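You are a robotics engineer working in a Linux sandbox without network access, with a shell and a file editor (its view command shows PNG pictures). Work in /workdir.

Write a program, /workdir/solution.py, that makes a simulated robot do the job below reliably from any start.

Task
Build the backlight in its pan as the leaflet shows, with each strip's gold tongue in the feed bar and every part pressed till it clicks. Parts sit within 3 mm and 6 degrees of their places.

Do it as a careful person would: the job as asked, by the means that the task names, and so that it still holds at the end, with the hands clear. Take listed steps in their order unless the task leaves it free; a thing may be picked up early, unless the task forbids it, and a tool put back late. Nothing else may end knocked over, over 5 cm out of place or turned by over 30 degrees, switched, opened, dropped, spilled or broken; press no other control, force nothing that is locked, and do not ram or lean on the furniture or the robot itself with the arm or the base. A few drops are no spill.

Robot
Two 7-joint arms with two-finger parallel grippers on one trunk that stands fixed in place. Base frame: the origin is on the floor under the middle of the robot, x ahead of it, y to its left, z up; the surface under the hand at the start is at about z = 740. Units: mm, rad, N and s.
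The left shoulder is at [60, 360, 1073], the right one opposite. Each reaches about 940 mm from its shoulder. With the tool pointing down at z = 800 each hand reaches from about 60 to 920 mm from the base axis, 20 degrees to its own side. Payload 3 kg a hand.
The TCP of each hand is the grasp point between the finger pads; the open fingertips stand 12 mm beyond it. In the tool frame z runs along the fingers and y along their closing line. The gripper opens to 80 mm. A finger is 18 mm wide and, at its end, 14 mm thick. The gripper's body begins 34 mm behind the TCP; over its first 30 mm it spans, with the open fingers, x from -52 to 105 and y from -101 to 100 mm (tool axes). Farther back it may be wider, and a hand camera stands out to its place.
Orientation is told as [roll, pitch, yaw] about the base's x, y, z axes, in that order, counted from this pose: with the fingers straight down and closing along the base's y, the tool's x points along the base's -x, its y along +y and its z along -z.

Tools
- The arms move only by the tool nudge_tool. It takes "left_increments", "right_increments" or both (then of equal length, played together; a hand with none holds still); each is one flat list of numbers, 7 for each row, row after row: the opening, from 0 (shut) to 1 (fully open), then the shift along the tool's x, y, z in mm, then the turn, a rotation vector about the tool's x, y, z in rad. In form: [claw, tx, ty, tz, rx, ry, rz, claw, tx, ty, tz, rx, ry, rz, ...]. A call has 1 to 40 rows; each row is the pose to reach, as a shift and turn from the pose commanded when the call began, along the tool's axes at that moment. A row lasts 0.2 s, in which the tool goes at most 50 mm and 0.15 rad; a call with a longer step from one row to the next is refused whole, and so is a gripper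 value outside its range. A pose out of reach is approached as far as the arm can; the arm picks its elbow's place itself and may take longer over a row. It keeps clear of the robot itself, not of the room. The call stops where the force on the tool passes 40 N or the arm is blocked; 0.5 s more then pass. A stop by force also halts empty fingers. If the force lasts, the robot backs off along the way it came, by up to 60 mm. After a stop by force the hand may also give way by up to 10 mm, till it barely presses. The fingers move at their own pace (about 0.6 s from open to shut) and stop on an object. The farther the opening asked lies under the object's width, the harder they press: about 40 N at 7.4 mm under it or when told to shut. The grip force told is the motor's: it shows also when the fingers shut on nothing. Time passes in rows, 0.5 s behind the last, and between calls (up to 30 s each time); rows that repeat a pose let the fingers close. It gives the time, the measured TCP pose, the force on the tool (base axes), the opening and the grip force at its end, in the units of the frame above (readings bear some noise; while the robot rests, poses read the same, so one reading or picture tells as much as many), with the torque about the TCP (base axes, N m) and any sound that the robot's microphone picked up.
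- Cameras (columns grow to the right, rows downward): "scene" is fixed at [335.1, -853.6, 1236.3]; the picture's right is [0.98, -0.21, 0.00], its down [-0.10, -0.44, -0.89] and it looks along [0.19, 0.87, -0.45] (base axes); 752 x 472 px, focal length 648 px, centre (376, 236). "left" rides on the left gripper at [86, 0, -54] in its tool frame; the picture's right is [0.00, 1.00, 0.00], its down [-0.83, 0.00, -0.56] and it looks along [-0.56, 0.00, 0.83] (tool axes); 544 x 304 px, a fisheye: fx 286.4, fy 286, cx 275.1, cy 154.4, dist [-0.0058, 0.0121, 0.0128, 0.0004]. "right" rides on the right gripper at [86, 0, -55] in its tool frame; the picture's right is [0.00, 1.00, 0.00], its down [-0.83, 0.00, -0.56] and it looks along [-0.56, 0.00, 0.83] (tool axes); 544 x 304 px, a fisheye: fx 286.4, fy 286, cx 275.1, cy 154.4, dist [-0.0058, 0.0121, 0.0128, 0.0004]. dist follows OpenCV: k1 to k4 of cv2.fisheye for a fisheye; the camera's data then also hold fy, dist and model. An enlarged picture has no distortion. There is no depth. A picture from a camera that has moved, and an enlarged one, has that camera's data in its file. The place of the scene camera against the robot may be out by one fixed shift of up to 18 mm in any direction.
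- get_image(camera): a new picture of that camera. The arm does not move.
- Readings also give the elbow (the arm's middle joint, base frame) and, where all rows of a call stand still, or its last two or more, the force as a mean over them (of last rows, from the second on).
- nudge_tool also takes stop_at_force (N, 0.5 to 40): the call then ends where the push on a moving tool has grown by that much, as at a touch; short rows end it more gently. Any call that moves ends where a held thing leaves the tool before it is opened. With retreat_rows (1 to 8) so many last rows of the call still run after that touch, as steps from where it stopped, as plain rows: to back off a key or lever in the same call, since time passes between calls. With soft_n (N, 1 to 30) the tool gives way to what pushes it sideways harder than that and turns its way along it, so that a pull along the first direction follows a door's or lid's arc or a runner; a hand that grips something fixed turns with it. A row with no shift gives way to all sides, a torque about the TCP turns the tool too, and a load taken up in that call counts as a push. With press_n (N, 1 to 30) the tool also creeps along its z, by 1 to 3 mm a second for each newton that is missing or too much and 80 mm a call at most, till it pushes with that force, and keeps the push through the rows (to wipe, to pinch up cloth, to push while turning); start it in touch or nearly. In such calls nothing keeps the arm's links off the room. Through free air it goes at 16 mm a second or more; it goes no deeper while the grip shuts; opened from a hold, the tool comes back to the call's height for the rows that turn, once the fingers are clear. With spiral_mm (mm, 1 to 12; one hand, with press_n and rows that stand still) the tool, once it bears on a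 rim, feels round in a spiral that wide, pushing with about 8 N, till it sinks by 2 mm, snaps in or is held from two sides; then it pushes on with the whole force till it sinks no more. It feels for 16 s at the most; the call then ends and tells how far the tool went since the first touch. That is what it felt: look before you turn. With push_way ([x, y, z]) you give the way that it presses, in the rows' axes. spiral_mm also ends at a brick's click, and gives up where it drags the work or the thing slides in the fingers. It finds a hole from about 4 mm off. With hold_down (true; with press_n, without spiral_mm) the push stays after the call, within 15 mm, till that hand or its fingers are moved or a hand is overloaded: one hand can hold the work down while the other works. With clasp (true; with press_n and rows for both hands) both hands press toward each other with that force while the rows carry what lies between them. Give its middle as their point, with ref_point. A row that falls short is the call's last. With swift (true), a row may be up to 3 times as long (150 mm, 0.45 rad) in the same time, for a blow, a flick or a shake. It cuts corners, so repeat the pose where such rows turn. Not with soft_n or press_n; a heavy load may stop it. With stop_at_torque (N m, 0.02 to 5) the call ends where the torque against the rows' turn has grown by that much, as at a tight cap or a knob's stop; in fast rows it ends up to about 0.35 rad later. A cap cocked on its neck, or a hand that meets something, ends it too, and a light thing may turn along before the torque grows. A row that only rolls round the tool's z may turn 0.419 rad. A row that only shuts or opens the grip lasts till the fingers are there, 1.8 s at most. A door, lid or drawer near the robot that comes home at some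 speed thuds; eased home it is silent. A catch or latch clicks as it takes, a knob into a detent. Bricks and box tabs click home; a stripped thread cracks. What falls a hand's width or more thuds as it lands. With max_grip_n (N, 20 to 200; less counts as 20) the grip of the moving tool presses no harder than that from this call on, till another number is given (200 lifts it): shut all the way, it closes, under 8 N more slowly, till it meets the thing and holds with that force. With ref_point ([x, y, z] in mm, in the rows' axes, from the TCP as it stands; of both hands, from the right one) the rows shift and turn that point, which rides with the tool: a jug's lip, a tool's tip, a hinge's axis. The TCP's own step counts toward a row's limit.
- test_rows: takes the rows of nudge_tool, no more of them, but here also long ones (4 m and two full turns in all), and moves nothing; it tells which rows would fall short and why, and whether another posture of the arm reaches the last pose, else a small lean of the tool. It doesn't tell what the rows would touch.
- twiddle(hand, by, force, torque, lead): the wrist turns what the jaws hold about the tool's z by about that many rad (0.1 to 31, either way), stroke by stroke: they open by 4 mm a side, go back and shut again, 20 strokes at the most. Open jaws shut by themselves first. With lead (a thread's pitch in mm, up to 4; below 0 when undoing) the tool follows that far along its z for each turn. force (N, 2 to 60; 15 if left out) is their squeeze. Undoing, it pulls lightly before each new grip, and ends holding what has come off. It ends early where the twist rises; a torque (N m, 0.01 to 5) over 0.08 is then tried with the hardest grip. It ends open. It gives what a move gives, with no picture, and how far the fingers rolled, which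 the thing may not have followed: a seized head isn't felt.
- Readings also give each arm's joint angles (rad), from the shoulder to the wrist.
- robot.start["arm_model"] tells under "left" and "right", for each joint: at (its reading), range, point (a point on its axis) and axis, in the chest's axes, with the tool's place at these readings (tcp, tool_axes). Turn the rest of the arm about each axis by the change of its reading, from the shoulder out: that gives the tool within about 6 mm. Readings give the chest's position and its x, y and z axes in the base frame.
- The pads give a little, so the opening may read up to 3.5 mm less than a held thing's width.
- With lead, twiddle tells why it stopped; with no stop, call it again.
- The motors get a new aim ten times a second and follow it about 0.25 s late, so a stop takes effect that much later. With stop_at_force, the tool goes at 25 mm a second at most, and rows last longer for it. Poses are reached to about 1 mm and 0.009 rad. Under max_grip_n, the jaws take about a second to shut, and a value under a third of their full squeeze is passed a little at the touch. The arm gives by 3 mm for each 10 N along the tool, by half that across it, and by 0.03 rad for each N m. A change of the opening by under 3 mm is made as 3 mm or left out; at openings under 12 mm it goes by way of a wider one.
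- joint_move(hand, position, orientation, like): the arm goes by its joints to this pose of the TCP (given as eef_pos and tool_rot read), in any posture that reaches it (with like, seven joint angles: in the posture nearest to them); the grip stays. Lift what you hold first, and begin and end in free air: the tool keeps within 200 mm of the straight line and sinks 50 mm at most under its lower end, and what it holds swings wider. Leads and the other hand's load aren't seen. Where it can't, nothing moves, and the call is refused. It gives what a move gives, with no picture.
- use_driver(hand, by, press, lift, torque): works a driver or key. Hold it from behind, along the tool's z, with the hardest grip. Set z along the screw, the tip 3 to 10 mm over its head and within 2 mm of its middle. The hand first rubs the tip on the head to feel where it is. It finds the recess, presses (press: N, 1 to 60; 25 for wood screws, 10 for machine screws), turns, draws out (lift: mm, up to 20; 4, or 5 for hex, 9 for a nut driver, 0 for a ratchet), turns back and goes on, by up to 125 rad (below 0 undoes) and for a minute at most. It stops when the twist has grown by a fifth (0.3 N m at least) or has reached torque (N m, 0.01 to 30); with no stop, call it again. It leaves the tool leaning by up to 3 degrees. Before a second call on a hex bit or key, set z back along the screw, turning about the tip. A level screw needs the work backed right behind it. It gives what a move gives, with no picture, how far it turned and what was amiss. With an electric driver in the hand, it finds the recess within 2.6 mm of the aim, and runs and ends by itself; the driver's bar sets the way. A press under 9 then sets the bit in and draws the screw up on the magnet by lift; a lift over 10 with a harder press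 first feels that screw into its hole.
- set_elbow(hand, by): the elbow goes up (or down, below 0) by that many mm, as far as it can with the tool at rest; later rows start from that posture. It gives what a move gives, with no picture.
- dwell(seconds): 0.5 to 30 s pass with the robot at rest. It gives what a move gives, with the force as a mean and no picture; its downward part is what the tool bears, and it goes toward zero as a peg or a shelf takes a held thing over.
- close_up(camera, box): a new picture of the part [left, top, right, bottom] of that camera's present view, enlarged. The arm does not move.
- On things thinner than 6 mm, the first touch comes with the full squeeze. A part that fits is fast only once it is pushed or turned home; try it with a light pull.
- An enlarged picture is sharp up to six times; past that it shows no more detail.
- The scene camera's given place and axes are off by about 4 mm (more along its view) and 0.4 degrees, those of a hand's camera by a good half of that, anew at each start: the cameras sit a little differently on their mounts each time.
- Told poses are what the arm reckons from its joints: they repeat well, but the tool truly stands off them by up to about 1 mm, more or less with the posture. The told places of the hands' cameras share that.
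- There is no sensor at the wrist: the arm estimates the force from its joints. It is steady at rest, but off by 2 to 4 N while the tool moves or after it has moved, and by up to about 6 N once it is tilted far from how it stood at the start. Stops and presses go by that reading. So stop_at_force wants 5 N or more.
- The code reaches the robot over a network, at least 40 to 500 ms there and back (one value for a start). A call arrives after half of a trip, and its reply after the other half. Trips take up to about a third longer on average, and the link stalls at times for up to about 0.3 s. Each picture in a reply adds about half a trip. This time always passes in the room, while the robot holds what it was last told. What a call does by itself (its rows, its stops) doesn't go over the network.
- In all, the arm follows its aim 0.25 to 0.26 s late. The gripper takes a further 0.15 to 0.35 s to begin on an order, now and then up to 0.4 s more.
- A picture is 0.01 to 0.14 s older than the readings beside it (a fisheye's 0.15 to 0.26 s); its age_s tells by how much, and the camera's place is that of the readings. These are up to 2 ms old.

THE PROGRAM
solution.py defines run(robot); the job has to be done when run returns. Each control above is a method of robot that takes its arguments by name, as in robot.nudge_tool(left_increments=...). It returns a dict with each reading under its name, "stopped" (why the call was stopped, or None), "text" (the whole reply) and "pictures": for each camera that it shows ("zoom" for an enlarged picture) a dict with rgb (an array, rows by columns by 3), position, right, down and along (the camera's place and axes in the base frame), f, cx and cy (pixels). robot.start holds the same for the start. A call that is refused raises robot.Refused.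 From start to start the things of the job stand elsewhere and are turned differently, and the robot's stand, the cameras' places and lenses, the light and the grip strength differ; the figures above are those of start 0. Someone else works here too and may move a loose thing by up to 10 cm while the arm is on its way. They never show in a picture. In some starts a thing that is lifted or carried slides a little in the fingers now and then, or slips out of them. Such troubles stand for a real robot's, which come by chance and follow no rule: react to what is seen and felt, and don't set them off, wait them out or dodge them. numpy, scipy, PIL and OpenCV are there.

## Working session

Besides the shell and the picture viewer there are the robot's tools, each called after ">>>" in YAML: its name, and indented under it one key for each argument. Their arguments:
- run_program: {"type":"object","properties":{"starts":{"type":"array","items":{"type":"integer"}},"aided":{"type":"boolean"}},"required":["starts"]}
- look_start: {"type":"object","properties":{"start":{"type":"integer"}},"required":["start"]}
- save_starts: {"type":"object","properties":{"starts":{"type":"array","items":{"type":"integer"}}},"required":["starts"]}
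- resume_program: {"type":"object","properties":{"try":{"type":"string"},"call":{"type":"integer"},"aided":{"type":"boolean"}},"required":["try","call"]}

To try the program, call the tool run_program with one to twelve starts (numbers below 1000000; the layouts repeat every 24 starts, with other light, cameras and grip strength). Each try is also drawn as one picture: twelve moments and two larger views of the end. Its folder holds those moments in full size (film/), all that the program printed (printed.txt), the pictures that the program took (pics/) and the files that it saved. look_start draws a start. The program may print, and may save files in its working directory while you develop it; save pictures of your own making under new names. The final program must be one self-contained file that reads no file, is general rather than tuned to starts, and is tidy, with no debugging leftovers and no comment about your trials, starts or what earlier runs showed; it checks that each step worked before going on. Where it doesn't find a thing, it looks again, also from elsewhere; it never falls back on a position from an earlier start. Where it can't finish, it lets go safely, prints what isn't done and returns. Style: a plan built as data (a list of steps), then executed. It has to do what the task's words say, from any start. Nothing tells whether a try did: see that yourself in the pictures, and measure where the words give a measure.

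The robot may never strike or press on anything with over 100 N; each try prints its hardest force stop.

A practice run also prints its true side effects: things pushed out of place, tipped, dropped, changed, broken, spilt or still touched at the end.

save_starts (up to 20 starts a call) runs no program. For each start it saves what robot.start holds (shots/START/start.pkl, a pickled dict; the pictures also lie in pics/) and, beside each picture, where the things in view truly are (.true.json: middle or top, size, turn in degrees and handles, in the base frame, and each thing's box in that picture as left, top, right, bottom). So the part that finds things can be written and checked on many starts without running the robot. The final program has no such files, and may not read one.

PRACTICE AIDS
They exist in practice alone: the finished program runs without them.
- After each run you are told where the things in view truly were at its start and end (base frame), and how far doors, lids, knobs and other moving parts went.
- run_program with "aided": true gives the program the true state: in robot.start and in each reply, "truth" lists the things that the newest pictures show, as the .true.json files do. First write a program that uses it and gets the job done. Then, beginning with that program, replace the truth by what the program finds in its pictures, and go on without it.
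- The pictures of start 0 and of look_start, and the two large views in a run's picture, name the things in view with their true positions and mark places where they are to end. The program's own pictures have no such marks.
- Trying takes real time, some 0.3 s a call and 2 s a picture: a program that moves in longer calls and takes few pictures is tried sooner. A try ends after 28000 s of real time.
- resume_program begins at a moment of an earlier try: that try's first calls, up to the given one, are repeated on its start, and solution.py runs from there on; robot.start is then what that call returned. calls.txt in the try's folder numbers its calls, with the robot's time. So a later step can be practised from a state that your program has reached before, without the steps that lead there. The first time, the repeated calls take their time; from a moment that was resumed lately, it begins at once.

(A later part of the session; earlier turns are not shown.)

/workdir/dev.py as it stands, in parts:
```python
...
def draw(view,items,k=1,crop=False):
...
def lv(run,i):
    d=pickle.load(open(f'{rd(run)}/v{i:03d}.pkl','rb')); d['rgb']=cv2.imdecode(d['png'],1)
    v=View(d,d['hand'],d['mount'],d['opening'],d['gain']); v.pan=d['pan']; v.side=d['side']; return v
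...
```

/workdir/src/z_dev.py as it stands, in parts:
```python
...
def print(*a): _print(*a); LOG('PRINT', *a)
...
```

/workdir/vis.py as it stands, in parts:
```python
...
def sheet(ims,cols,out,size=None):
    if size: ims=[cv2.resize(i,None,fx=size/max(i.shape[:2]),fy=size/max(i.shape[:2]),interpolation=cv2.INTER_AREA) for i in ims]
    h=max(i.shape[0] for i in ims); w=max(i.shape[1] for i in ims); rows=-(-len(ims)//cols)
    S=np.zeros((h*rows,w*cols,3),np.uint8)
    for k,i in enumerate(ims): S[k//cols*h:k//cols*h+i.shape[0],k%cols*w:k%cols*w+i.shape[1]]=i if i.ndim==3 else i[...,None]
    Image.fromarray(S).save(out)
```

>>> run_program:
  starts: [15,10,9,2,0,13]

```text
start 15: the program ran to its end; ended at 536 s after 302 calls; force stops 0; side effects: none; picture: runs/014_start15/film.png
truly, at the start (base frame, mm): green feed bar middle [419.0, 40.0, 769.0], turned 0.0 degrees; short light strip middle [589.0, 104.0, 768.0], turned 0.0 degrees; short light strip middle [589.0, 150.0, 768.0], turned -180.0 degrees; short light strip middle [589.0, 196.0, 768.0], turned 0.0 degrees; short light strip middle [589.0, -284.0, 768.0], turned -180.0 degrees; white support pin middle [384.0, -214.0, 763.0], turned -179.0 degrees; white support pin middle [411.0, -205.0, 763.0], turned -87.0 degrees; white support pin middle [456.0, -384.0, 763.0], turned 126.0 degrees; white support pin middle [434.0, -83.0, 763.0], turned 38.0 degrees; white support pin middle [461.0, -234.0, 763.0], turned 136.0 degrees; black end rail middle [587.0, -332.0, 758.0], turned -90.0 degrees; black end rail middle [587.0, -378.0, 758.0], turned -90.0 degrees; screen care caddy middle [602.0, 335.0, 755.0], turned -90.0 degrees; backlight pan middle [585.0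, -90.0, 765.0], turned -90.0 degrees; green polish jar middle [422.0, 262.0, 769.0], turned -90.0 degrees; red screen brush middle [418.0, 322.0, 785.0], turned -90.0 degrees
truly, at the end (base frame, mm): green feed bar middle [585.0, 37.0, 765.0], turned -90.0 degrees; short light strip middle [561.0, -91.0, 768.0], turned -90.0 degrees; short light strip middle [657.0, -91.0, 768.0], turned -90.0 degrees; short light strip middle [609.0, -91.0, 768.0], turned -90.0 degrees; short light strip middle [513.0, -91.0, 768.0], turned -90.0 degrees; white support pin middle [538.0, -174.0, 768.0], turned -178.0 degrees; white support pin middle [585.0, -94.0, 768.0], turned -87.0 degrees; white support pin middle [537.0, -14.0, 768.0], turned 36.0 degrees; white support pin middle [633.0, -14.0, 768.0], turned 39.0 degrees; white support pin middle [634.0, -174.0, 768.0], turned 135.0 degrees; black end rail middle [585.0, 62.0, 776.0], turned -90.0 degrees; black end rail middle [586.0, -241.0, 776.0], turned -90.0 degrees; blue screen spray middle [422.0, -440.0, 795.0], turned -90.0 degrees; yellow swab tube middle [418.0, -498.0, 780.0], turned -90.0 degrees; red screen brush middle [418.0, 322.0, 785.0], turned -90.0 degrees; grey replacement remote middle [487.0, 555.0, 749.0], turned 2.0 degrees
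seated 12 real 817 cpu 14

start 10: the program ran to its end; ended at 463 s after 275 calls; force stops 0; side effects: none; picture: runs/014_start10/film.png
truly, at the start (base frame, mm): green feed bar middle [369.0, 40.0, 769.0], turned 0.0 degrees; short light strip middle [539.0, 104.0, 768.0], turned 0.0 degrees; short light strip middle [539.0, 150.0, 768.0], turned 180.0 degrees; short light strip middle [539.0, 196.0, 768.0], turned 0.0 degrees; short light strip middle [539.0, -284.0, 768.0], turned 180.0 degrees; white support pin middle [404.0, -93.0, 763.0], turned -139.0 degrees; white support pin middle [397.0, -192.0, 763.0], turned -164.0 degrees; white support pin middle [343.0, -230.0, 763.0], turned 123.0 degrees; white support pin middle [340.0, -94.0, 763.0], turned 116.0 degrees; white support pin middle [390.0, -119.0, 758.0], turned 113.0 degrees; black end rail middle [537.0, -332.0, 758.0], turned -90.0 degrees; black end rail middle [537.0, -378.0, 758.0], turned -90.0 degrees; screen care caddy middle [552.0, 335.0, 755.0], turned -90.0 degrees; caddy leaflet middle [797.0, 440.0, 873.0], turned -90.0 degrees; backlight leaflet middle [782.0, -90.0, 885.0], turned -90.0 degrees; green polish jar middle [372.0, 262.0, 769.0], turned -90.0 degrees
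truly, at the end (base frame, mm): green feed bar middle [535.0, 37.0, 765.0], turned -90.0 degrees; short light strip middle [511.0, -91.0, 768.0], turned -90.0 degrees; short light strip middle [607.0, -91.0, 768.0], turned -90.0 degrees; short light strip middle [559.0, -91.0, 768.0], turned -90.0 degrees; short light strip middle [463.0, -91.0, 768.0], turned -90.0 degrees; white support pin middle [583.0, -14.0, 768.0], turned -154.0 degrees; white support pin middle [583.0, -174.0, 768.0], turned -170.0 degrees; white support pin middle [535.0, -94.0, 768.0], turned 122.0 degrees; white support pin middle [487.0, -14.0, 768.0], turned 118.0 degrees; white support pin middle [390.0, -119.0, 759.0], turned 113.0 degrees; black end rail middle [537.0, -332.0, 758.0], turned -90.0 degrees; black end rail middle [537.0, -378.0, 758.0], turned -90.0 degrees; blue screen spray middle [372.0, -440.0, 795.0], turned -90.0 degrees; yellow swab tube middle [368.0, -498.0, 780.0], turned -90.0 degrees; red screen brush middle [368.0, 322.0, 785.0], turned -90.0 degrees; grey replacement remote middle [437.0, 555.0, 749.0], turned 2.0 degrees
support pin at (-48, -85) of the pan: the fingers met something on their way down to the support pin
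support pin at (-48, -85) of the pan: the fingers met something on their way down to the support pin
seated 9 real 808 cpu 27

start 9: the program ran to its end; ended at 278 s after 134 calls; force stops 0; side effects: none; picture: runs/014_start9/film.png
truly, at the start (base frame, mm): green feed bar middle [519.0, 190.0, 769.0], turned 0.0 degrees; short light strip middle [689.0, 254.0, 768.0], turned 0.0 degrees; short light strip middle [689.0, 300.0, 768.0], turned -180.0 degrees; short light strip middle [689.0, 346.0, 768.0], turned 0.0 degrees; short light strip middle [689.0, -134.0, 768.0], turned -180.0 degrees; white support pin middle [554.0, -37.0, 763.0], turned 97.0 degrees; white support pin middle [546.0, -83.0, 763.0], turned -39.0 degrees; white support pin middle [488.0, 25.0, 763.0], turned -128.0 degrees; white support pin middle [536.0, -188.0, 763.0], turned 77.0 degrees; white support pin middle [565.0, -221.0, 763.0], turned -11.0 degrees; black end rail middle [685.0, -172.0, 758.0], turned 84.0 degrees; black end rail middle [696.0, -228.0, 758.0], turned -94.0 degrees; blue screen spray middle [522.0, -290.0, 795.0], turned -90.0 degrees; yellow swab tube middle [518.0, -348.0, 780.0], turned -90.0 degrees; green polish jar middle [522.0, 412.0, 769.0], turned -90.0 degrees; red screen brush middle [518.0, 472.0, 785.0], turned -90.0 degrees
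truly, at the end (base frame, mm): green feed bar middle [686.0, 187.0, 765.0], turned 90.0 degrees; short light strip middle [696.0, 193.0, 782.0], turned -20.0 degrees; short light strip middle [758.0, 59.0, 768.0], turned -90.0 degrees; short light strip middle [719.0, 197.0, 780.0], turned 38.0 degrees; short light strip middle [689.0, -134.0, 768.0], turned -180.0 degrees; white support pin middle [554.0, -37.0, 763.0], turned 97.0 degrees; white support pin middle [546.0, -83.0, 763.0], turned -39.0 degrees; white support pin middle [488.0, 25.0, 763.0], turned -128.0 degrees; white support pin middle [536.0, -188.0, 763.0], turned 77.0 degrees; white support pin middle [565.0, -221.0, 763.0], turned -11.0 degrees; black end rail middle [685.0, -172.0, 758.0], turned 84.0 degrees; black end rail middle [696.0, -228.0, 758.0], turned -94.0 degrees; red screen brush middle [518.0, 472.0, 785.0], turned -90.0 degrees; green polish jar middle [522.0, 412.0, 769.0], turned -90.0 degrees; yellow swab tube middle [518.0, -348.0, 780.0], turned -90.0 degrees; blue screen spray middle [522.0, -290.0, 795.0], turned -90.0 degrees
light strip at (72, -2) of the pan: the left arm was stopped: stopped in row 7 (left hand): the held thing left the tool; the commanded pose is now the measured one
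light strip at (24, -2) of the pan: the light strip is no longer where it was seen
light strip at (24, -2) of the pan: the left arm was stopped: stopped in row 8 (left hand): the held thing left the tool; the commanded pose is now the measured one
seated 2 real 503 cpu 27

start 2: the program crashed; ended at 464 s after 283 calls; force stops 0; side effects: none; picture: runs/014_start2/film.png
truly, at the start (base frame, mm): green feed bar middle [319.0, 40.0, 769.0], turned 0.0 degrees; short light strip middle [489.0, 104.0, 768.0], turned 0.0 degrees; short light strip middle [489.0, 150.0, 768.0], turned -180.0 degrees; short light strip middle [489.0, 196.0, 768.0], turned 0.0 degrees; short light strip middle [489.0, -284.0, 768.0], turned -180.0 degrees; white support pin middle [288.0, -9.0, 763.0], turned -94.0 degrees; white support pin middle [359.0, -244.0, 763.0], turned -108.0 degrees; white support pin middle [375.0, -360.0, 763.0], turned 87.0 degrees; white support pin middle [350.0, -144.0, 763.0], turned 156.0 degrees; white support pin middle [266.0, -224.0, 746.0], turned 88.0 degrees; black end rail middle [487.0, -332.0, 758.0], turned -90.0 degrees; black end rail middle [565.0, -369.0, 758.0], turned 94.0 degrees; backlight leaflet middle [732.0, -90.0, 885.0], turned -90.0 degrees; backlight pan middle [485.0, -90.0, 765.0], turned -90.0 degrees; screen care caddy middle [502.0, 335.0, 755.0], turned -90.0 degrees; green job board middle [557.0, -90.0, 752.0], turned -90.0 degrees
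truly, at the end (base frame, mm): green feed bar middle [484.0, 36.0, 765.0], turned -90.0 degrees; short light strip middle [460.0, -92.0, 768.0], turned -90.0 degrees; short light strip middle [556.0, -92.0, 768.0], turned -90.0 degrees; short light strip middle [508.0, -92.0, 768.0], turned -90.0 degrees; short light strip middle [412.0, -92.0, 768.0], turned -90.0 degrees; white support pin middle [436.0, -15.0, 768.0], turned -96.0 degrees; white support pin middle [532.0, -175.0, 768.0], turned -107.0 degrees; white support pin middle [484.0, -95.0, 768.0], turned 72.0 degrees; white support pin middle [532.0, -15.0, 768.0], turned 154.0 degrees; white support pin middle [266.0, -224.0, 746.0], turned 88.0 degrees; black end rail middle [487.0, -332.0, 758.0], turned -90.0 degrees; black end rail middle [565.0, -369.0, 758.0], turned 94.0 degrees; blue screen spray middle [322.0, -440.0, 795.0], turned -90.0 degrees; backlight pan middle [484.0, -90.0, 765.0], turned -90.0 degrees; yellow swab tube middle [318.0, -498.0, 780.0], turned -90.0 degrees; red screen brush middle [318.0, 322.0, 785.0], turned -90.0 degrees
Traceback (most recent call last):
  File "solution.py", line 1140, in run
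    t = time.time(); _run(Counting(robot)); _print('seated', len(B[0].seated), 'real', round(time.time() - t), 'cpu', round(time.process_time()))
                     ~~~~^^^^^^^^^^^^^^^^^
  File "solution.py", line 1098, in run
    job.install(step)
    ~~~~~~~~~~~^^^^^^
  File "solution.py", line 1070, in install
    parts = self.standing_pin() if kind is PIN else [part for part in self.loose if part.kind is kind]
            ~~~~~~~~~~~~~~~~~^^
  File "solution.py", line 1061, in standing_pin
    self.stand_up(pin)
    ~~~~~~~~~~~~~^^^^^
  File "solution.py", line 1046, in stand_up
    self.pick_up(carry)
    ~~~~~~~~~~~~^^^^^^^
  File "solution.py", line 926, in pick_up
    self.travel(arm, raised(carry.pick, 25), rest=2, opening=kind.width + 12)
    ~~~~~~~~~~~^^^^^^^^^^^^^^^^^^^^^^^^^^^^^^^^^^^^^^^^^^^^^^^^^^^^^^^^^^^^^^
  File "solution.py", line 769, in travel
    arm.move(up, over, goal, **how)
    ~~~~~~~~^^^^^^^^^^^^^^^^^^^^^^^
  File "solution.py", line 694, in move
    reply = self.robot.nudge_tool(**self.rows(call))
  File "solution.py", line 1133, in call
    r = getattr(s._r, k)(**kw)
Refused: row 1 steps farther than a row can; nothing moved

start 0: the program ran to its end; ended at 169 s after 73 calls; force stops 0; side effects: none; picture: runs/014_start0/film.png
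truly, at the start (base frame, mm): green feed bar middle [469.0, 40.0, 769.0], turned 0.0 degrees; short light strip middle [639.0, 104.0, 768.0], turned 0.0 degrees; short light strip middle [639.0, 150.0, 768.0], turned -180.0 degrees; short light strip middle [639.0, 196.0, 768.0], turned 0.0 degrees; short light strip middle [639.0, -284.0, 768.0], turned -180.0 degrees; white support pin middle [450.0, -289.0, 760.0], turned -145.0 degrees; white support pin middle [503.0, 43.0, 763.0], turned 81.0 degrees; white support pin middle [443.0, -80.0, 763.0], turned 1.0 degrees; white support pin middle [512.0, -132.0, 763.0], turned 133.0 degrees; white support pin middle [472.0, -364.0, 763.0], turned -75.0 degrees; black end rail middle [637.0, -332.0, 758.0], turned -90.0 degrees; black end rail middle [637.0, -378.0, 758.0], turned -90.0 degrees; blue screen spray middle [472.0, -440.0, 795.0], turned -90.0 degrees; red screen brush middle [468.0, 322.0, 785.0], turned -90.0 degrees; green polish jar middle [472.0, 262.0, 769.0], turned -90.0 degrees; yellow swab tube middle [468.0, -498.0, 780.0], turned -90.0 degrees
truly, at the end (base frame, mm): green feed bar middle [469.0, 40.0, 769.0], turned 0.0 degrees; short light strip middle [639.0, 104.0, 768.0], turned 0.0 degrees; short light strip middle [639.0, 150.0, 768.0], turned -180.0 degrees; short light strip middle [639.0, 196.0, 768.0], turned 0.0 degrees; short light strip middle [639.0, -284.0, 768.0], turned -180.0 degrees; white support pin middle [450.0, -289.0, 760.0], turned -145.0 degrees; white support pin middle [503.0, 43.0, 763.0], turned 81.0 degrees; white support pin middle [443.0, -80.0, 763.0], turned 1.0 degrees; white support pin middle [512.0, -132.0, 763.0], turned 133.0 degrees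; white support pin middle [472.0, -364.0, 763.0], turned -75.0 degrees; black end rail middle [637.0, -332.0, 758.0], turned -90.0 degrees; black end rail middle [637.0, -378.0, 758.0], turned -90.0 degrees; yellow swab tube middle [468.0, -498.0, 780.0], turned -90.0 degrees; blue screen spray middle [472.0, -440.0, 795.0], turned -90.0 degrees; red screen brush middle [468.0, 322.0, 785.0], turned -90.0 degrees; grey replacement remote middle [537.0, 555.0, 749.0], turned 2.0 degrees
feed bar at (0, 126) of the pan: the fingers met something on their way down to the feed bar
feed bar at (0, 126) of the pan: the fingers met something on their way down to the feed bar
seated 0 real 331 cpu 20

start 13: the program ran to its end; ended at 542 s after 293 calls; force stops 0; side effects: none; picture: runs/014_start13/film.png
truly, at the start (base frame, mm): green feed bar middle [519.0, 40.0, 769.0], turned 0.0 degrees; short light strip middle [689.0, 104.0, 768.0], turned 0.0 degrees; short light strip middle [689.0, 150.0, 768.0], turned 180.0 degrees; short light strip middle [689.0, 196.0, 768.0], turned 0.0 degrees; short light strip middle [689.0, -284.0, 768.0], turned 180.0 degrees; white support pin middle [543.0, -339.0, 763.0], turned 23.0 degrees; white support pin middle [543.0, -149.0, 763.0], turned 107.0 degrees; white support pin middle [554.0, -375.0, 763.0], turned -3.0 degrees; white support pin middle [514.0, -92.0, 763.0], turned 95.0 degrees; white support pin middle [469.0, -316.0, 746.0], turned -147.0 degrees; black end rail middle [687.0, -332.0, 758.0], turned -90.0 degrees; black end rail middle [687.0, -378.0, 758.0], turned -90.0 degrees; blue screen spray middle [522.0, -440.0, 795.0], turned -90.0 degrees; green polish jar middle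 [522.0, 262.0, 769.0], turned -90.0 degrees; yellow swab tube middle [518.0, -498.0, 780.0], turned -90.0 degrees; red screen brush middle [518.0, 322.0, 785.0], turned -90.0 degrees
truly, at the end (base frame, mm): green feed bar middle [685.0, 37.0, 765.0], turned 90.0 degrees; short light strip middle [613.0, -91.0, 768.0], turned -90.0 degrees; short light strip middle [757.0, -91.0, 768.0], turned -90.0 degrees; short light strip middle [709.0, -91.0, 768.0], turned -90.0 degrees; short light strip middle [661.0, -91.0, 768.0], turned -90.0 degrees; white support pin middle [637.0, -14.0, 768.0], turned 83.0 degrees; white support pin middle [733.0, -14.0, 768.0], turned 107.0 degrees; white support pin middle [685.0, -94.0, 768.0], turned 57.0 degrees; white support pin middle [733.0, -174.0, 768.0], turned 139.0 degrees; white support pin middle [469.0, -316.0, 746.0], turned -147.0 degrees; black end rail middle [687.0, -332.0, 758.0], turned -90.0 degrees; black end rail middle [687.0, -378.0, 758.0], turned -90.0 degrees; yellow swab tube middle [518.0, -498.0, 780.0], turned -90.0 degrees; blue screen spray middle [522.0, -440.0, 795.0], turned -90.0 degrees; red screen brush middle [518.0, 322.0, 785.0], turned -90.0 degrees; grey replacement remote middle [587.0, 555.0, 749.0], turned 2.0 degrees
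support pin at (-48, -85) of the pan: the fingers met something on their way down to the support pin
support pin at (-48, -85) of the pan: the fingers met something on their way down to the support pin
seated 9 real 910 cpu 24
```

```bash
cd /workdir; lg(){ tr -s ' ' < runs/$1/log.txt | cut -c1-130; }; lg 014_start0 | tail -7; for s in 10 13 2; do echo S$s; lg 014_start$s | grep -A7 "pin at (-48, -85) of the pan$"; done; echo; lg 014_start9 | grep -A40 "(72, -2) of the pan$" | grep -v "pan \[\|settled\|EVENT"; lg 014_start15 | tail -32 | grep -v settled
```

```text
[v15 c34] feed bar at (0, 126) of the pan
[v15 c34] option 13.28 right [-165.84 129.88 22.2 1.57 -0. ] [ -0. 126. 18.1 -0. -0. ]
[v16 c37] pre [ 0.27 0.6 -0.03 -0. 0.64 -0.73] 0.96
[v16 c39] PRINT feed bar at (0, 126) of the pan: the fingers met something on their way down to the feed bar
[v22 c52] option 13.59 left [-165.7 129.93 22.2 -1.57 -0. ] [ -0. 126. 18.1 -0. -0. ]
[v23 c55] pre [-0.37 0.46 0.15 -0.13 0.98 -3.3 ] 0.94
[v23 c59] PRINT feed bar at (0, 126) of the pan: the fingers met something on their way down to the feed bar
S10
[v43 c230] support pin at (-48, -85) of the pan
[v45 c234] pin [-155.68 -32.9 6.47] [ 0.92 0.39 -0.03] 0.92
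[v45 c234] option 11.88 right [-143.46 -27.76 15.69 0.4 0.7 ] [-175.73 -35.42 15.01 0. -0.9 ]
[v46 c237] pre [ 0. -0.13 0.24 -0. 0. 0. ] 0.8
[v46 c239] PRINT support pin at (-48, -85) of the pan: the fingers met something on their way down to the support pin
[v54 c256] pin [-155.29 -32.67 6.42] [ 0.92 0.39 -0. ] 0.9
[v54 c256] option 11.67 left [-142.99 -27.49 15.98 0.4 0.7 ] [-176.05 -35.35 15.3 0. -0.88]
[v55 c259] pre [ 0.03 0.11 -0.13 -0. 0. 0. ] 0.77
S13
[v41 c238] support pin at (-48, -85) of the pan
[v43 c242] pin [-209.24 -235.62 -4.31] [-0.54 0.84 -0.04] 0.88
[v43 c242] option 4.83 right [-216.36 -224.49 4.71 2.14 0.7 ] [-175.1 -219.78 14.86 0. -0.91]
[v43 c243] right hand would fall short: row 8 (row 8: joint 2, 5 at its end (1 is at the shoulder); short by 39.0 mm and 0.0 rad; 
[v43 c243] option 4.87 right [-216.36 -224.49 4.71 2.14 0.7 ] [-175.02 -173.87 15.1 0. -0.91]
[v44 c246] pre [ 0.03 -0.6 0.16 -0. 0. -0. ] 0.72
[v44 c248] PRINT support pin at (-48, -85) of the pan: the fingers met something on their way down to the support pin
[v54 c270] pin [-208.93 -235.51 -5.15] [-0.55 0.84 -0.01] 0.88
S2
[v43 c235] support pin at (-48, -85) of the pan
[v45 c239] pin [-207.89 -134.52 -5.8 ] [-1. 0.03 -0.01] 0.94
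[v45 c239] option 4.04 right [-222.09 -134.15 3.47 3.12 0.8 ] [-175.43 -126.86 16.27 0. -0.78]
[v45 c240] right hand would fall short: row 4, 7, 8, 9, 10 (row 4: joint 4 at its end (1 is at the shoulder); short by 1.0 mm and 
[v45 c240] option 4.04 right [-221.21 -134.17 3.64 3.12 0.7 ] [-175.6 -126.86 15.38 0. -0.88]
[v45 c241] right hand would fall short: row 4, 5, 9, 10 (row 4: joint 4 at its end (1 is at the shoulder); short by 1.0 mm and 0.6
[v45 c241] option 4.07 right [-222.09 -134.15 3.47 3.12 0.8 ] [-175.39 -172.66 16.29 0. -0.78]
[v45 c242] right hand would fall short: row 4, 7, 8, 9, 10 (row 4: joint 4 at its end (1 is at the shoulder); short by 1.0 mm and 

[v17 c52] light strip at (72, -2) of the pan
[v17 c52] option 2.54 left [-13.12 286.31 21.2 0. -0. ] [72. 16. 20.7 -1.57 -0. ]
[v18 c55] pre [ 0.19 -0.09 0.49 0.05 2.45 1.81] 0.74
[v18 c58] gripped 14.7 [0.34 0.05 0.36 0.05 2.45 1.36]
[v18 c60] PRINT light strip at (72, -2) of the pan: the left arm was stopped: stopped in row 7 (left hand): the held thing left th
[v24 c74] option 3.42 left [ 23.04 240.08 21.2 -3.14 -0. ] [72. 16. 20.7 -1.57 -0. ]
[v25 c78] pre [-0.24 -0.06 1.05 0.02 0.4 -0.34] 0.52
[v25 c81] gripped 14.7 [ 0.19 -0.04 -0.83 5.03 -1.59 2.37]
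[v26 c84] hold [ 0.35 -0.04 -1.5 0.46 24.5 2.41] 0.98
[v26 c89] down [ 0.37 0.21 1.23 -2.67 2.51 -4.07] 1
[v26 c94] press 24 -0.2 2
[v26 c95] light strip at (24, -2) of the pan
[v26 c95] option 4.75 left [-12.96 194.03 21.2 0. -0. ] [24. 16. 20.7 -1.57 -0. ]
[v27 c98] pre [1.07 1.68 0.35 0. 0.83 9.04] 0.24
[v27 c98] PRINT light strip at (24, -2) of the pan: the light strip is no longer where it was seen
[v33 c112] option 1.64 left [-14.22 201. 21.2 0.18 -0. ] [24. 16. 20.7 -1.57 -0. ]
[v34 c115] pre [ 0.69 -0.51 0.81 0.04 1.96 1.57] 0.79
[v34 c118] gripped 14.7 [ 0.08 0.27 -0.86 1.03 1.96 -3.57]
[v34 c120] PRINT light strip at (24, -2) of the pan: the left arm was stopped: stopped in row 8 (left hand): the held thing left t
[v42 c233] support pin at (-48, -85) of the pan
[v44 c237] pin [-201.03 -124. -0.55] [-0. 0.01 1. ] 1.0
[v44 c237] option 0.32 right [-201.03 -124. 20.65 0. -0. ] [-48. -85. 26. 0. -0.]
[v45 c240] pre [ 0.25 0.09 -0.05 0. 0. 0. ] 1.0
[v45 c244] gripped 11.6 [-0.16 -0.13 0.26 7. 4.01 1.99]
[v46 c247] hold [ 0.86 -0.17 -0.11 2.51 -8.48 -0. ] 0.94
[v46 c247] pan [ 0.32 0.52 0.03 0. 0. -0.01] 0.76
[v46 c252] down [ 0.32 -0.51 2.51 7.44 -1.47 7.94] 7
[v46 c257] press 24 -0.21 8
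[v46 c258] end rail at (0, 152) of the pan
[v46 c258] option 1.12 right [ -18.49 -242.07 15. -0. -0. ] [-20. 151.5 33. 0. -0. ]
[v47 c261] pre [ 0.25 0.03 -0.49 0.13 1.96 -0.95] 0.94
[v47 c264] gripped 13.3 [ 0.53 0.28 0.32 -0.13 0.04 2.22]
[v48 c267] hold [ 0.4 0.17 -0.1 0.2 7.92 -0.93] 0.78
[v48 c267] pan [ 0.02 0.87 0.01 0. 0. -0.64] 1.0
[v48 c272] down [-0.02 0.15 7.05 7.21 4.92 0.62] 8
[v49 c274] hold [0.11 0.1 0.14 0.24 8.18 2.3 ] 0.73
[v49 c274] pan [ 0.13 0.99 -0.16 0. 0. -1.45] 0.71
[v49 c276] down [1.05 0.14 1.04 2.47 0.1 3.74] 8
[v49 c281] press 24 0.63 9
[v49 c282] end rail at (0, -152) of the pan
[v49 c282] option 2.49 right [ -18.71 -288.27 15. -0. -0. ] [ -20. -151.5 33. 0. -0. ]
[v50 c285] pre [ 0.65 0.35 -0.43 0.12 2.09 -2.24] 0.91
[v50 c288] gripped 13.3 [-0.2 0.14 0.14 -2.12 -2.08 -3.98]
[v51 c291] hold [ 0.17 0.08 0.22 0.02 9.23 -2.93] 0.9
[v51 c291] pan [ 0.18 0. -0.28 0. 0. -0.13] 1.0
[v51 c295] down [ 0.22 0.44 1.26 4. 2.22 -3.88] 9
[v51 c300] press 24 0.63 10
```

```bash
cd /workdir && ls runs/014_start9/v*.pkl | tail -1; cat > t3.py <<'E'
from dev import *
n=len(glob.glob('runs/014_start9/v*.pkl'))
ims=[draw(lv('014_0',16),[])]+[draw(lv('014_9',i),[]) for i in (19,20,21,n-5,n-4,n-3)]+[draw(lv('014_10',len(glob.glob('runs/014_start10/v*.pkl'))-6),[])]
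sheet(ims,4,'pics/a.png',480)
E
python3 t3.py
```

```text
runs/014_start9/v040.pkl
```

View /workdir/pics/a.png

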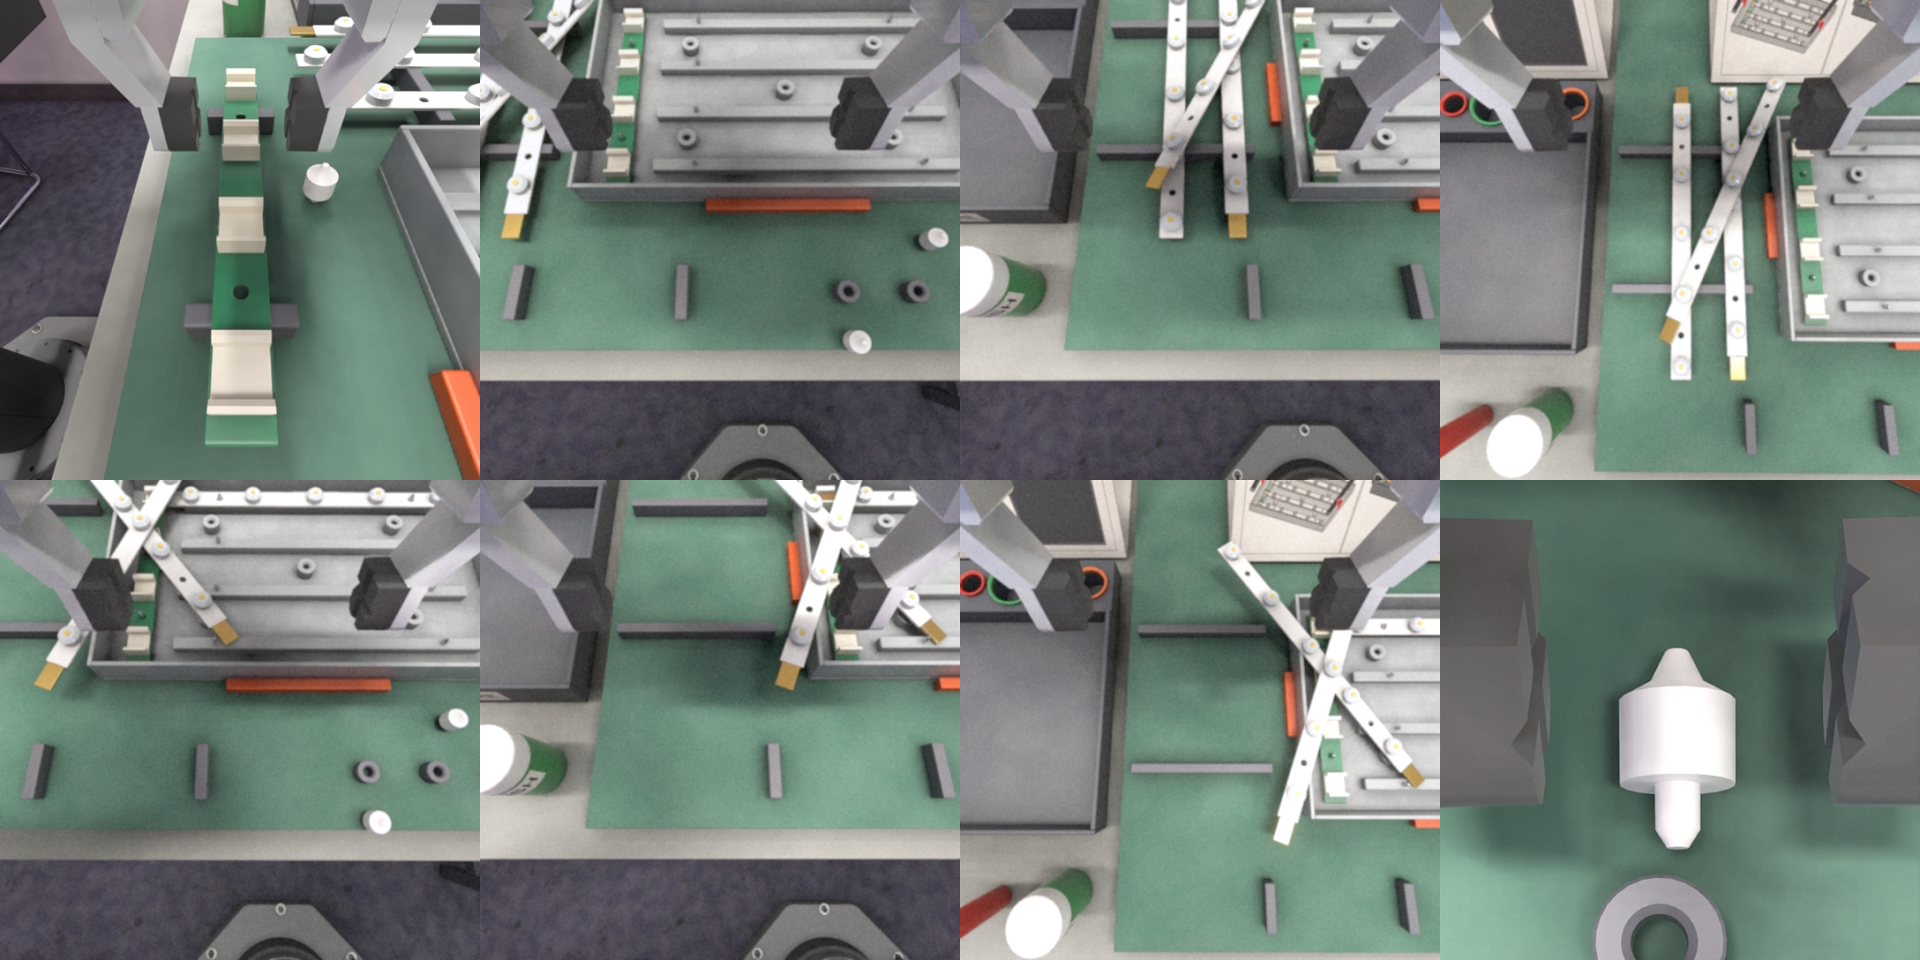

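```bash
cd /workdir && cat > stats.py <<'E'
import re,sys,glob,numpy as np,collections
np.set_printoptions(precision=2,suppress=True,linewidth=200)
D=collections.defaultdict(list)
for f in sorted(f for a in sys.argv[1:] for f in glob.glob(f'runs/{a}*/log.txt')):
    k=None
    for l in open(f):
        m=re.match(r'\[(v\d+) c\d+\] +(\w+) (.*)',l)
        if not m: continue
        if l.rstrip().endswith('of the pan'): k=m[3].split()[0]
        if m[2] in('pre','hold','pan','down','settled','press','gripped'):
            v=[float(x) for x in re.findall(r'-?\d+\.?\d*',m[3])]; D[k,m[2]].append(v)
            if m[2]=='hold' and (abs(v[0])>1.6 or abs(v[2])>.9 or abs(v[4])>22 or v[6]<.45): print(f[5:-8],k,' '.join(l.split()))
for key,v in sorted(D.items(),key=lambda r:r[0][::-1]):
    v=np.array(v); c={'pre':[0,1,2,6],'hold':[0,2,4,6],'pan':[0,1,2,6],'down':[0,1,2],'settled':[0,1,5],'press':[0,1],'gripped':[0]}[key[1]]; v=v[:,c]
    print(*key,len(v),v.mean(0),v.std(0),v.min(0)[-1],v.max(0)[-1])
E
python3 stats.py 013 014 | tr -s ' '; tail -4 runs/014_start2/log.txt | cut -c1-200; grep -o '"stopped.*' -m1 /dev/null; sed -n 55,62p runs/014_start9/calls.txt;  sed -n 116,121p runs/014_start9/calls.txt
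```

```text
014_start10 bar [v17 c43] hold [ 0.6 0.01 -2.23 0.33 -2.51 5.57] 0.77
014_start2 bar [v17 c43] hold [ 0.46 -0.05 -1.9 -0.68 -4.63 1.17] 0.7
014_start9 strip [v26 c84] hold [ 0.35 -0.04 -1.5 0.46 24.5 2.41] 0.98
bar down 9 [ 0.05 -0.04 3. ] [0.24 0.31 0.4 ] 2.4 3.68
pin down 17 [0.76 0.09 1.68] [0.34 0.32 1.32] 0.12 4.27
rail down 3 [0.42 0.24 3.12] [0.46 0.14 2.78] 1.04 7.05
strip down 45 [ 0.17 -0.04 4.94] [0.31 0.33 3.82] 1.09 10.18
bar gripped 9 [16.76] [0.08] 16.6 16.8
pin gripped 17 [11.79] [0.21] 11.2 12.1
rail gripped 2 [13.3] [0.] 13.3 13.3
strip gripped 34 [14.77] [0.09] 14.7 15.2
bar hold 9 [ 0.56 -0.6 -4.76 0.73] [0.27 0.82 1.88 0.04] 0.66 0.82
pin hold 17 [ 1.1 -0.08 -8.63 0.96] [0.32 0.31 3.92 0.05] 0.85 1.0
rail hold 3 [0.23 0.09 8.44 0.8 ] [0.12 0.14 0.57 0.07] 0.73 0.9
strip hold 45 [-0.06 0.01 -0.19 0.96] [0.15 0.31 5.21 0.08] 0.57 1.0
bar pan 9 [ 0.05 -0.1 0.17 0.82] [0.37 0.42 0.37 0.07] 0.71 0.9
pin pan 17 [-0.11 0.25 0.02 0.78] [0.66 0.32 0.08 0.09] 0.64 0.96
rail pan 3 [ 0.11 0.62 -0.14 0.9 ] [0.07 0.44 0.12 0.14] 0.71 1.0
strip pan 45 [0.5 0.48 0.19 0.81] [0.4 0.31 0.42 0.06] 0.64 0.93
bar pre 11 [0.07 0.32 0.29 0.95] [0.33 0.17 0.29 0.03] 0.86 0.98
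pin pre 21 [-0.02 0.03 -0.06 0.94] [0.18 0.25 0.13 0.09] 0.72 1.0
rail pre 2 [ 0.45 0.19 -0.46 0.93] [0.2 0.16 0.03 0.01] 0.91 0.94
strip pre 35 [ 0.07 -0.12 0.46 0.83] [0.45 0.41 0.33 0.15] 0.24 1.0
bar press 9 [22.22 -0.01] [1.99 0.64] -1.14 1.06
pin press 18 [24.33 0.01] [1.37 0.43] -0.71 1.23
rail press 2 [24. 0.63] [0. 0.] 0.63 0.63
strip press 36 [19. 0.97] [6.66 0.81] -0.39 2.65
bar settled 9 [-0.19 -0.02 0.1 ] [0.24 0.31 2.98] -3.73 5.79
pin settled 17 [ 0.09 -0.06 1.04] [0.36 0.3 3.67] -4.7 7.94
rail settled 3 [-0.04 0.11 -0.49] [0.23 0.05 3.17] -3.88 3.74
strip settled 45 [-0.06 -0.06 -1.2 ] [0.3 0.28 2.85] -6.45 4.58
[v45 c278]     left hand would fall short: row 2, 3, 4, 5 (row 2: the arm would meet the other arm; short by 189.0 mm and 0.0 rad; another posture of the arm reaches the last pose)
[v45 c278]   option 1.62 left [-219.59 -134.22    0.71   -0.03    0.  ] [-110.08  280.     13.15   -3.14    0.01]
[v45 c279]     left hand would fall short: row 2, 3, 4, 5 (row 2: the arm would meet the other arm; short by 189.0 mm and 0.0 rad; another posture of the arm reaches the last pose)
[v45 c280]   option 1.85 right [-219.59 -134.22    0.71    3.12    0.  ] [-170.08  260.     13.15    0.     -0.01]
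55 113.6 s close_up
56 115.4 s nudge_tool
57 117.3 s nudge_tool
58 119.3 s nudge_tool
59 120.8 s nudge_tool
60 123.0 s nudge_tool
61 126.4 s nudge_tool
62 126.6 s close_up
116 238.5 s nudge_tool
117 240.4 s nudge_tool
118 242.4 s nudge_tool
119 243.7 s nudge_tool
120 246.0 s nudge_tool
121 249.6 s nudge_tool
```

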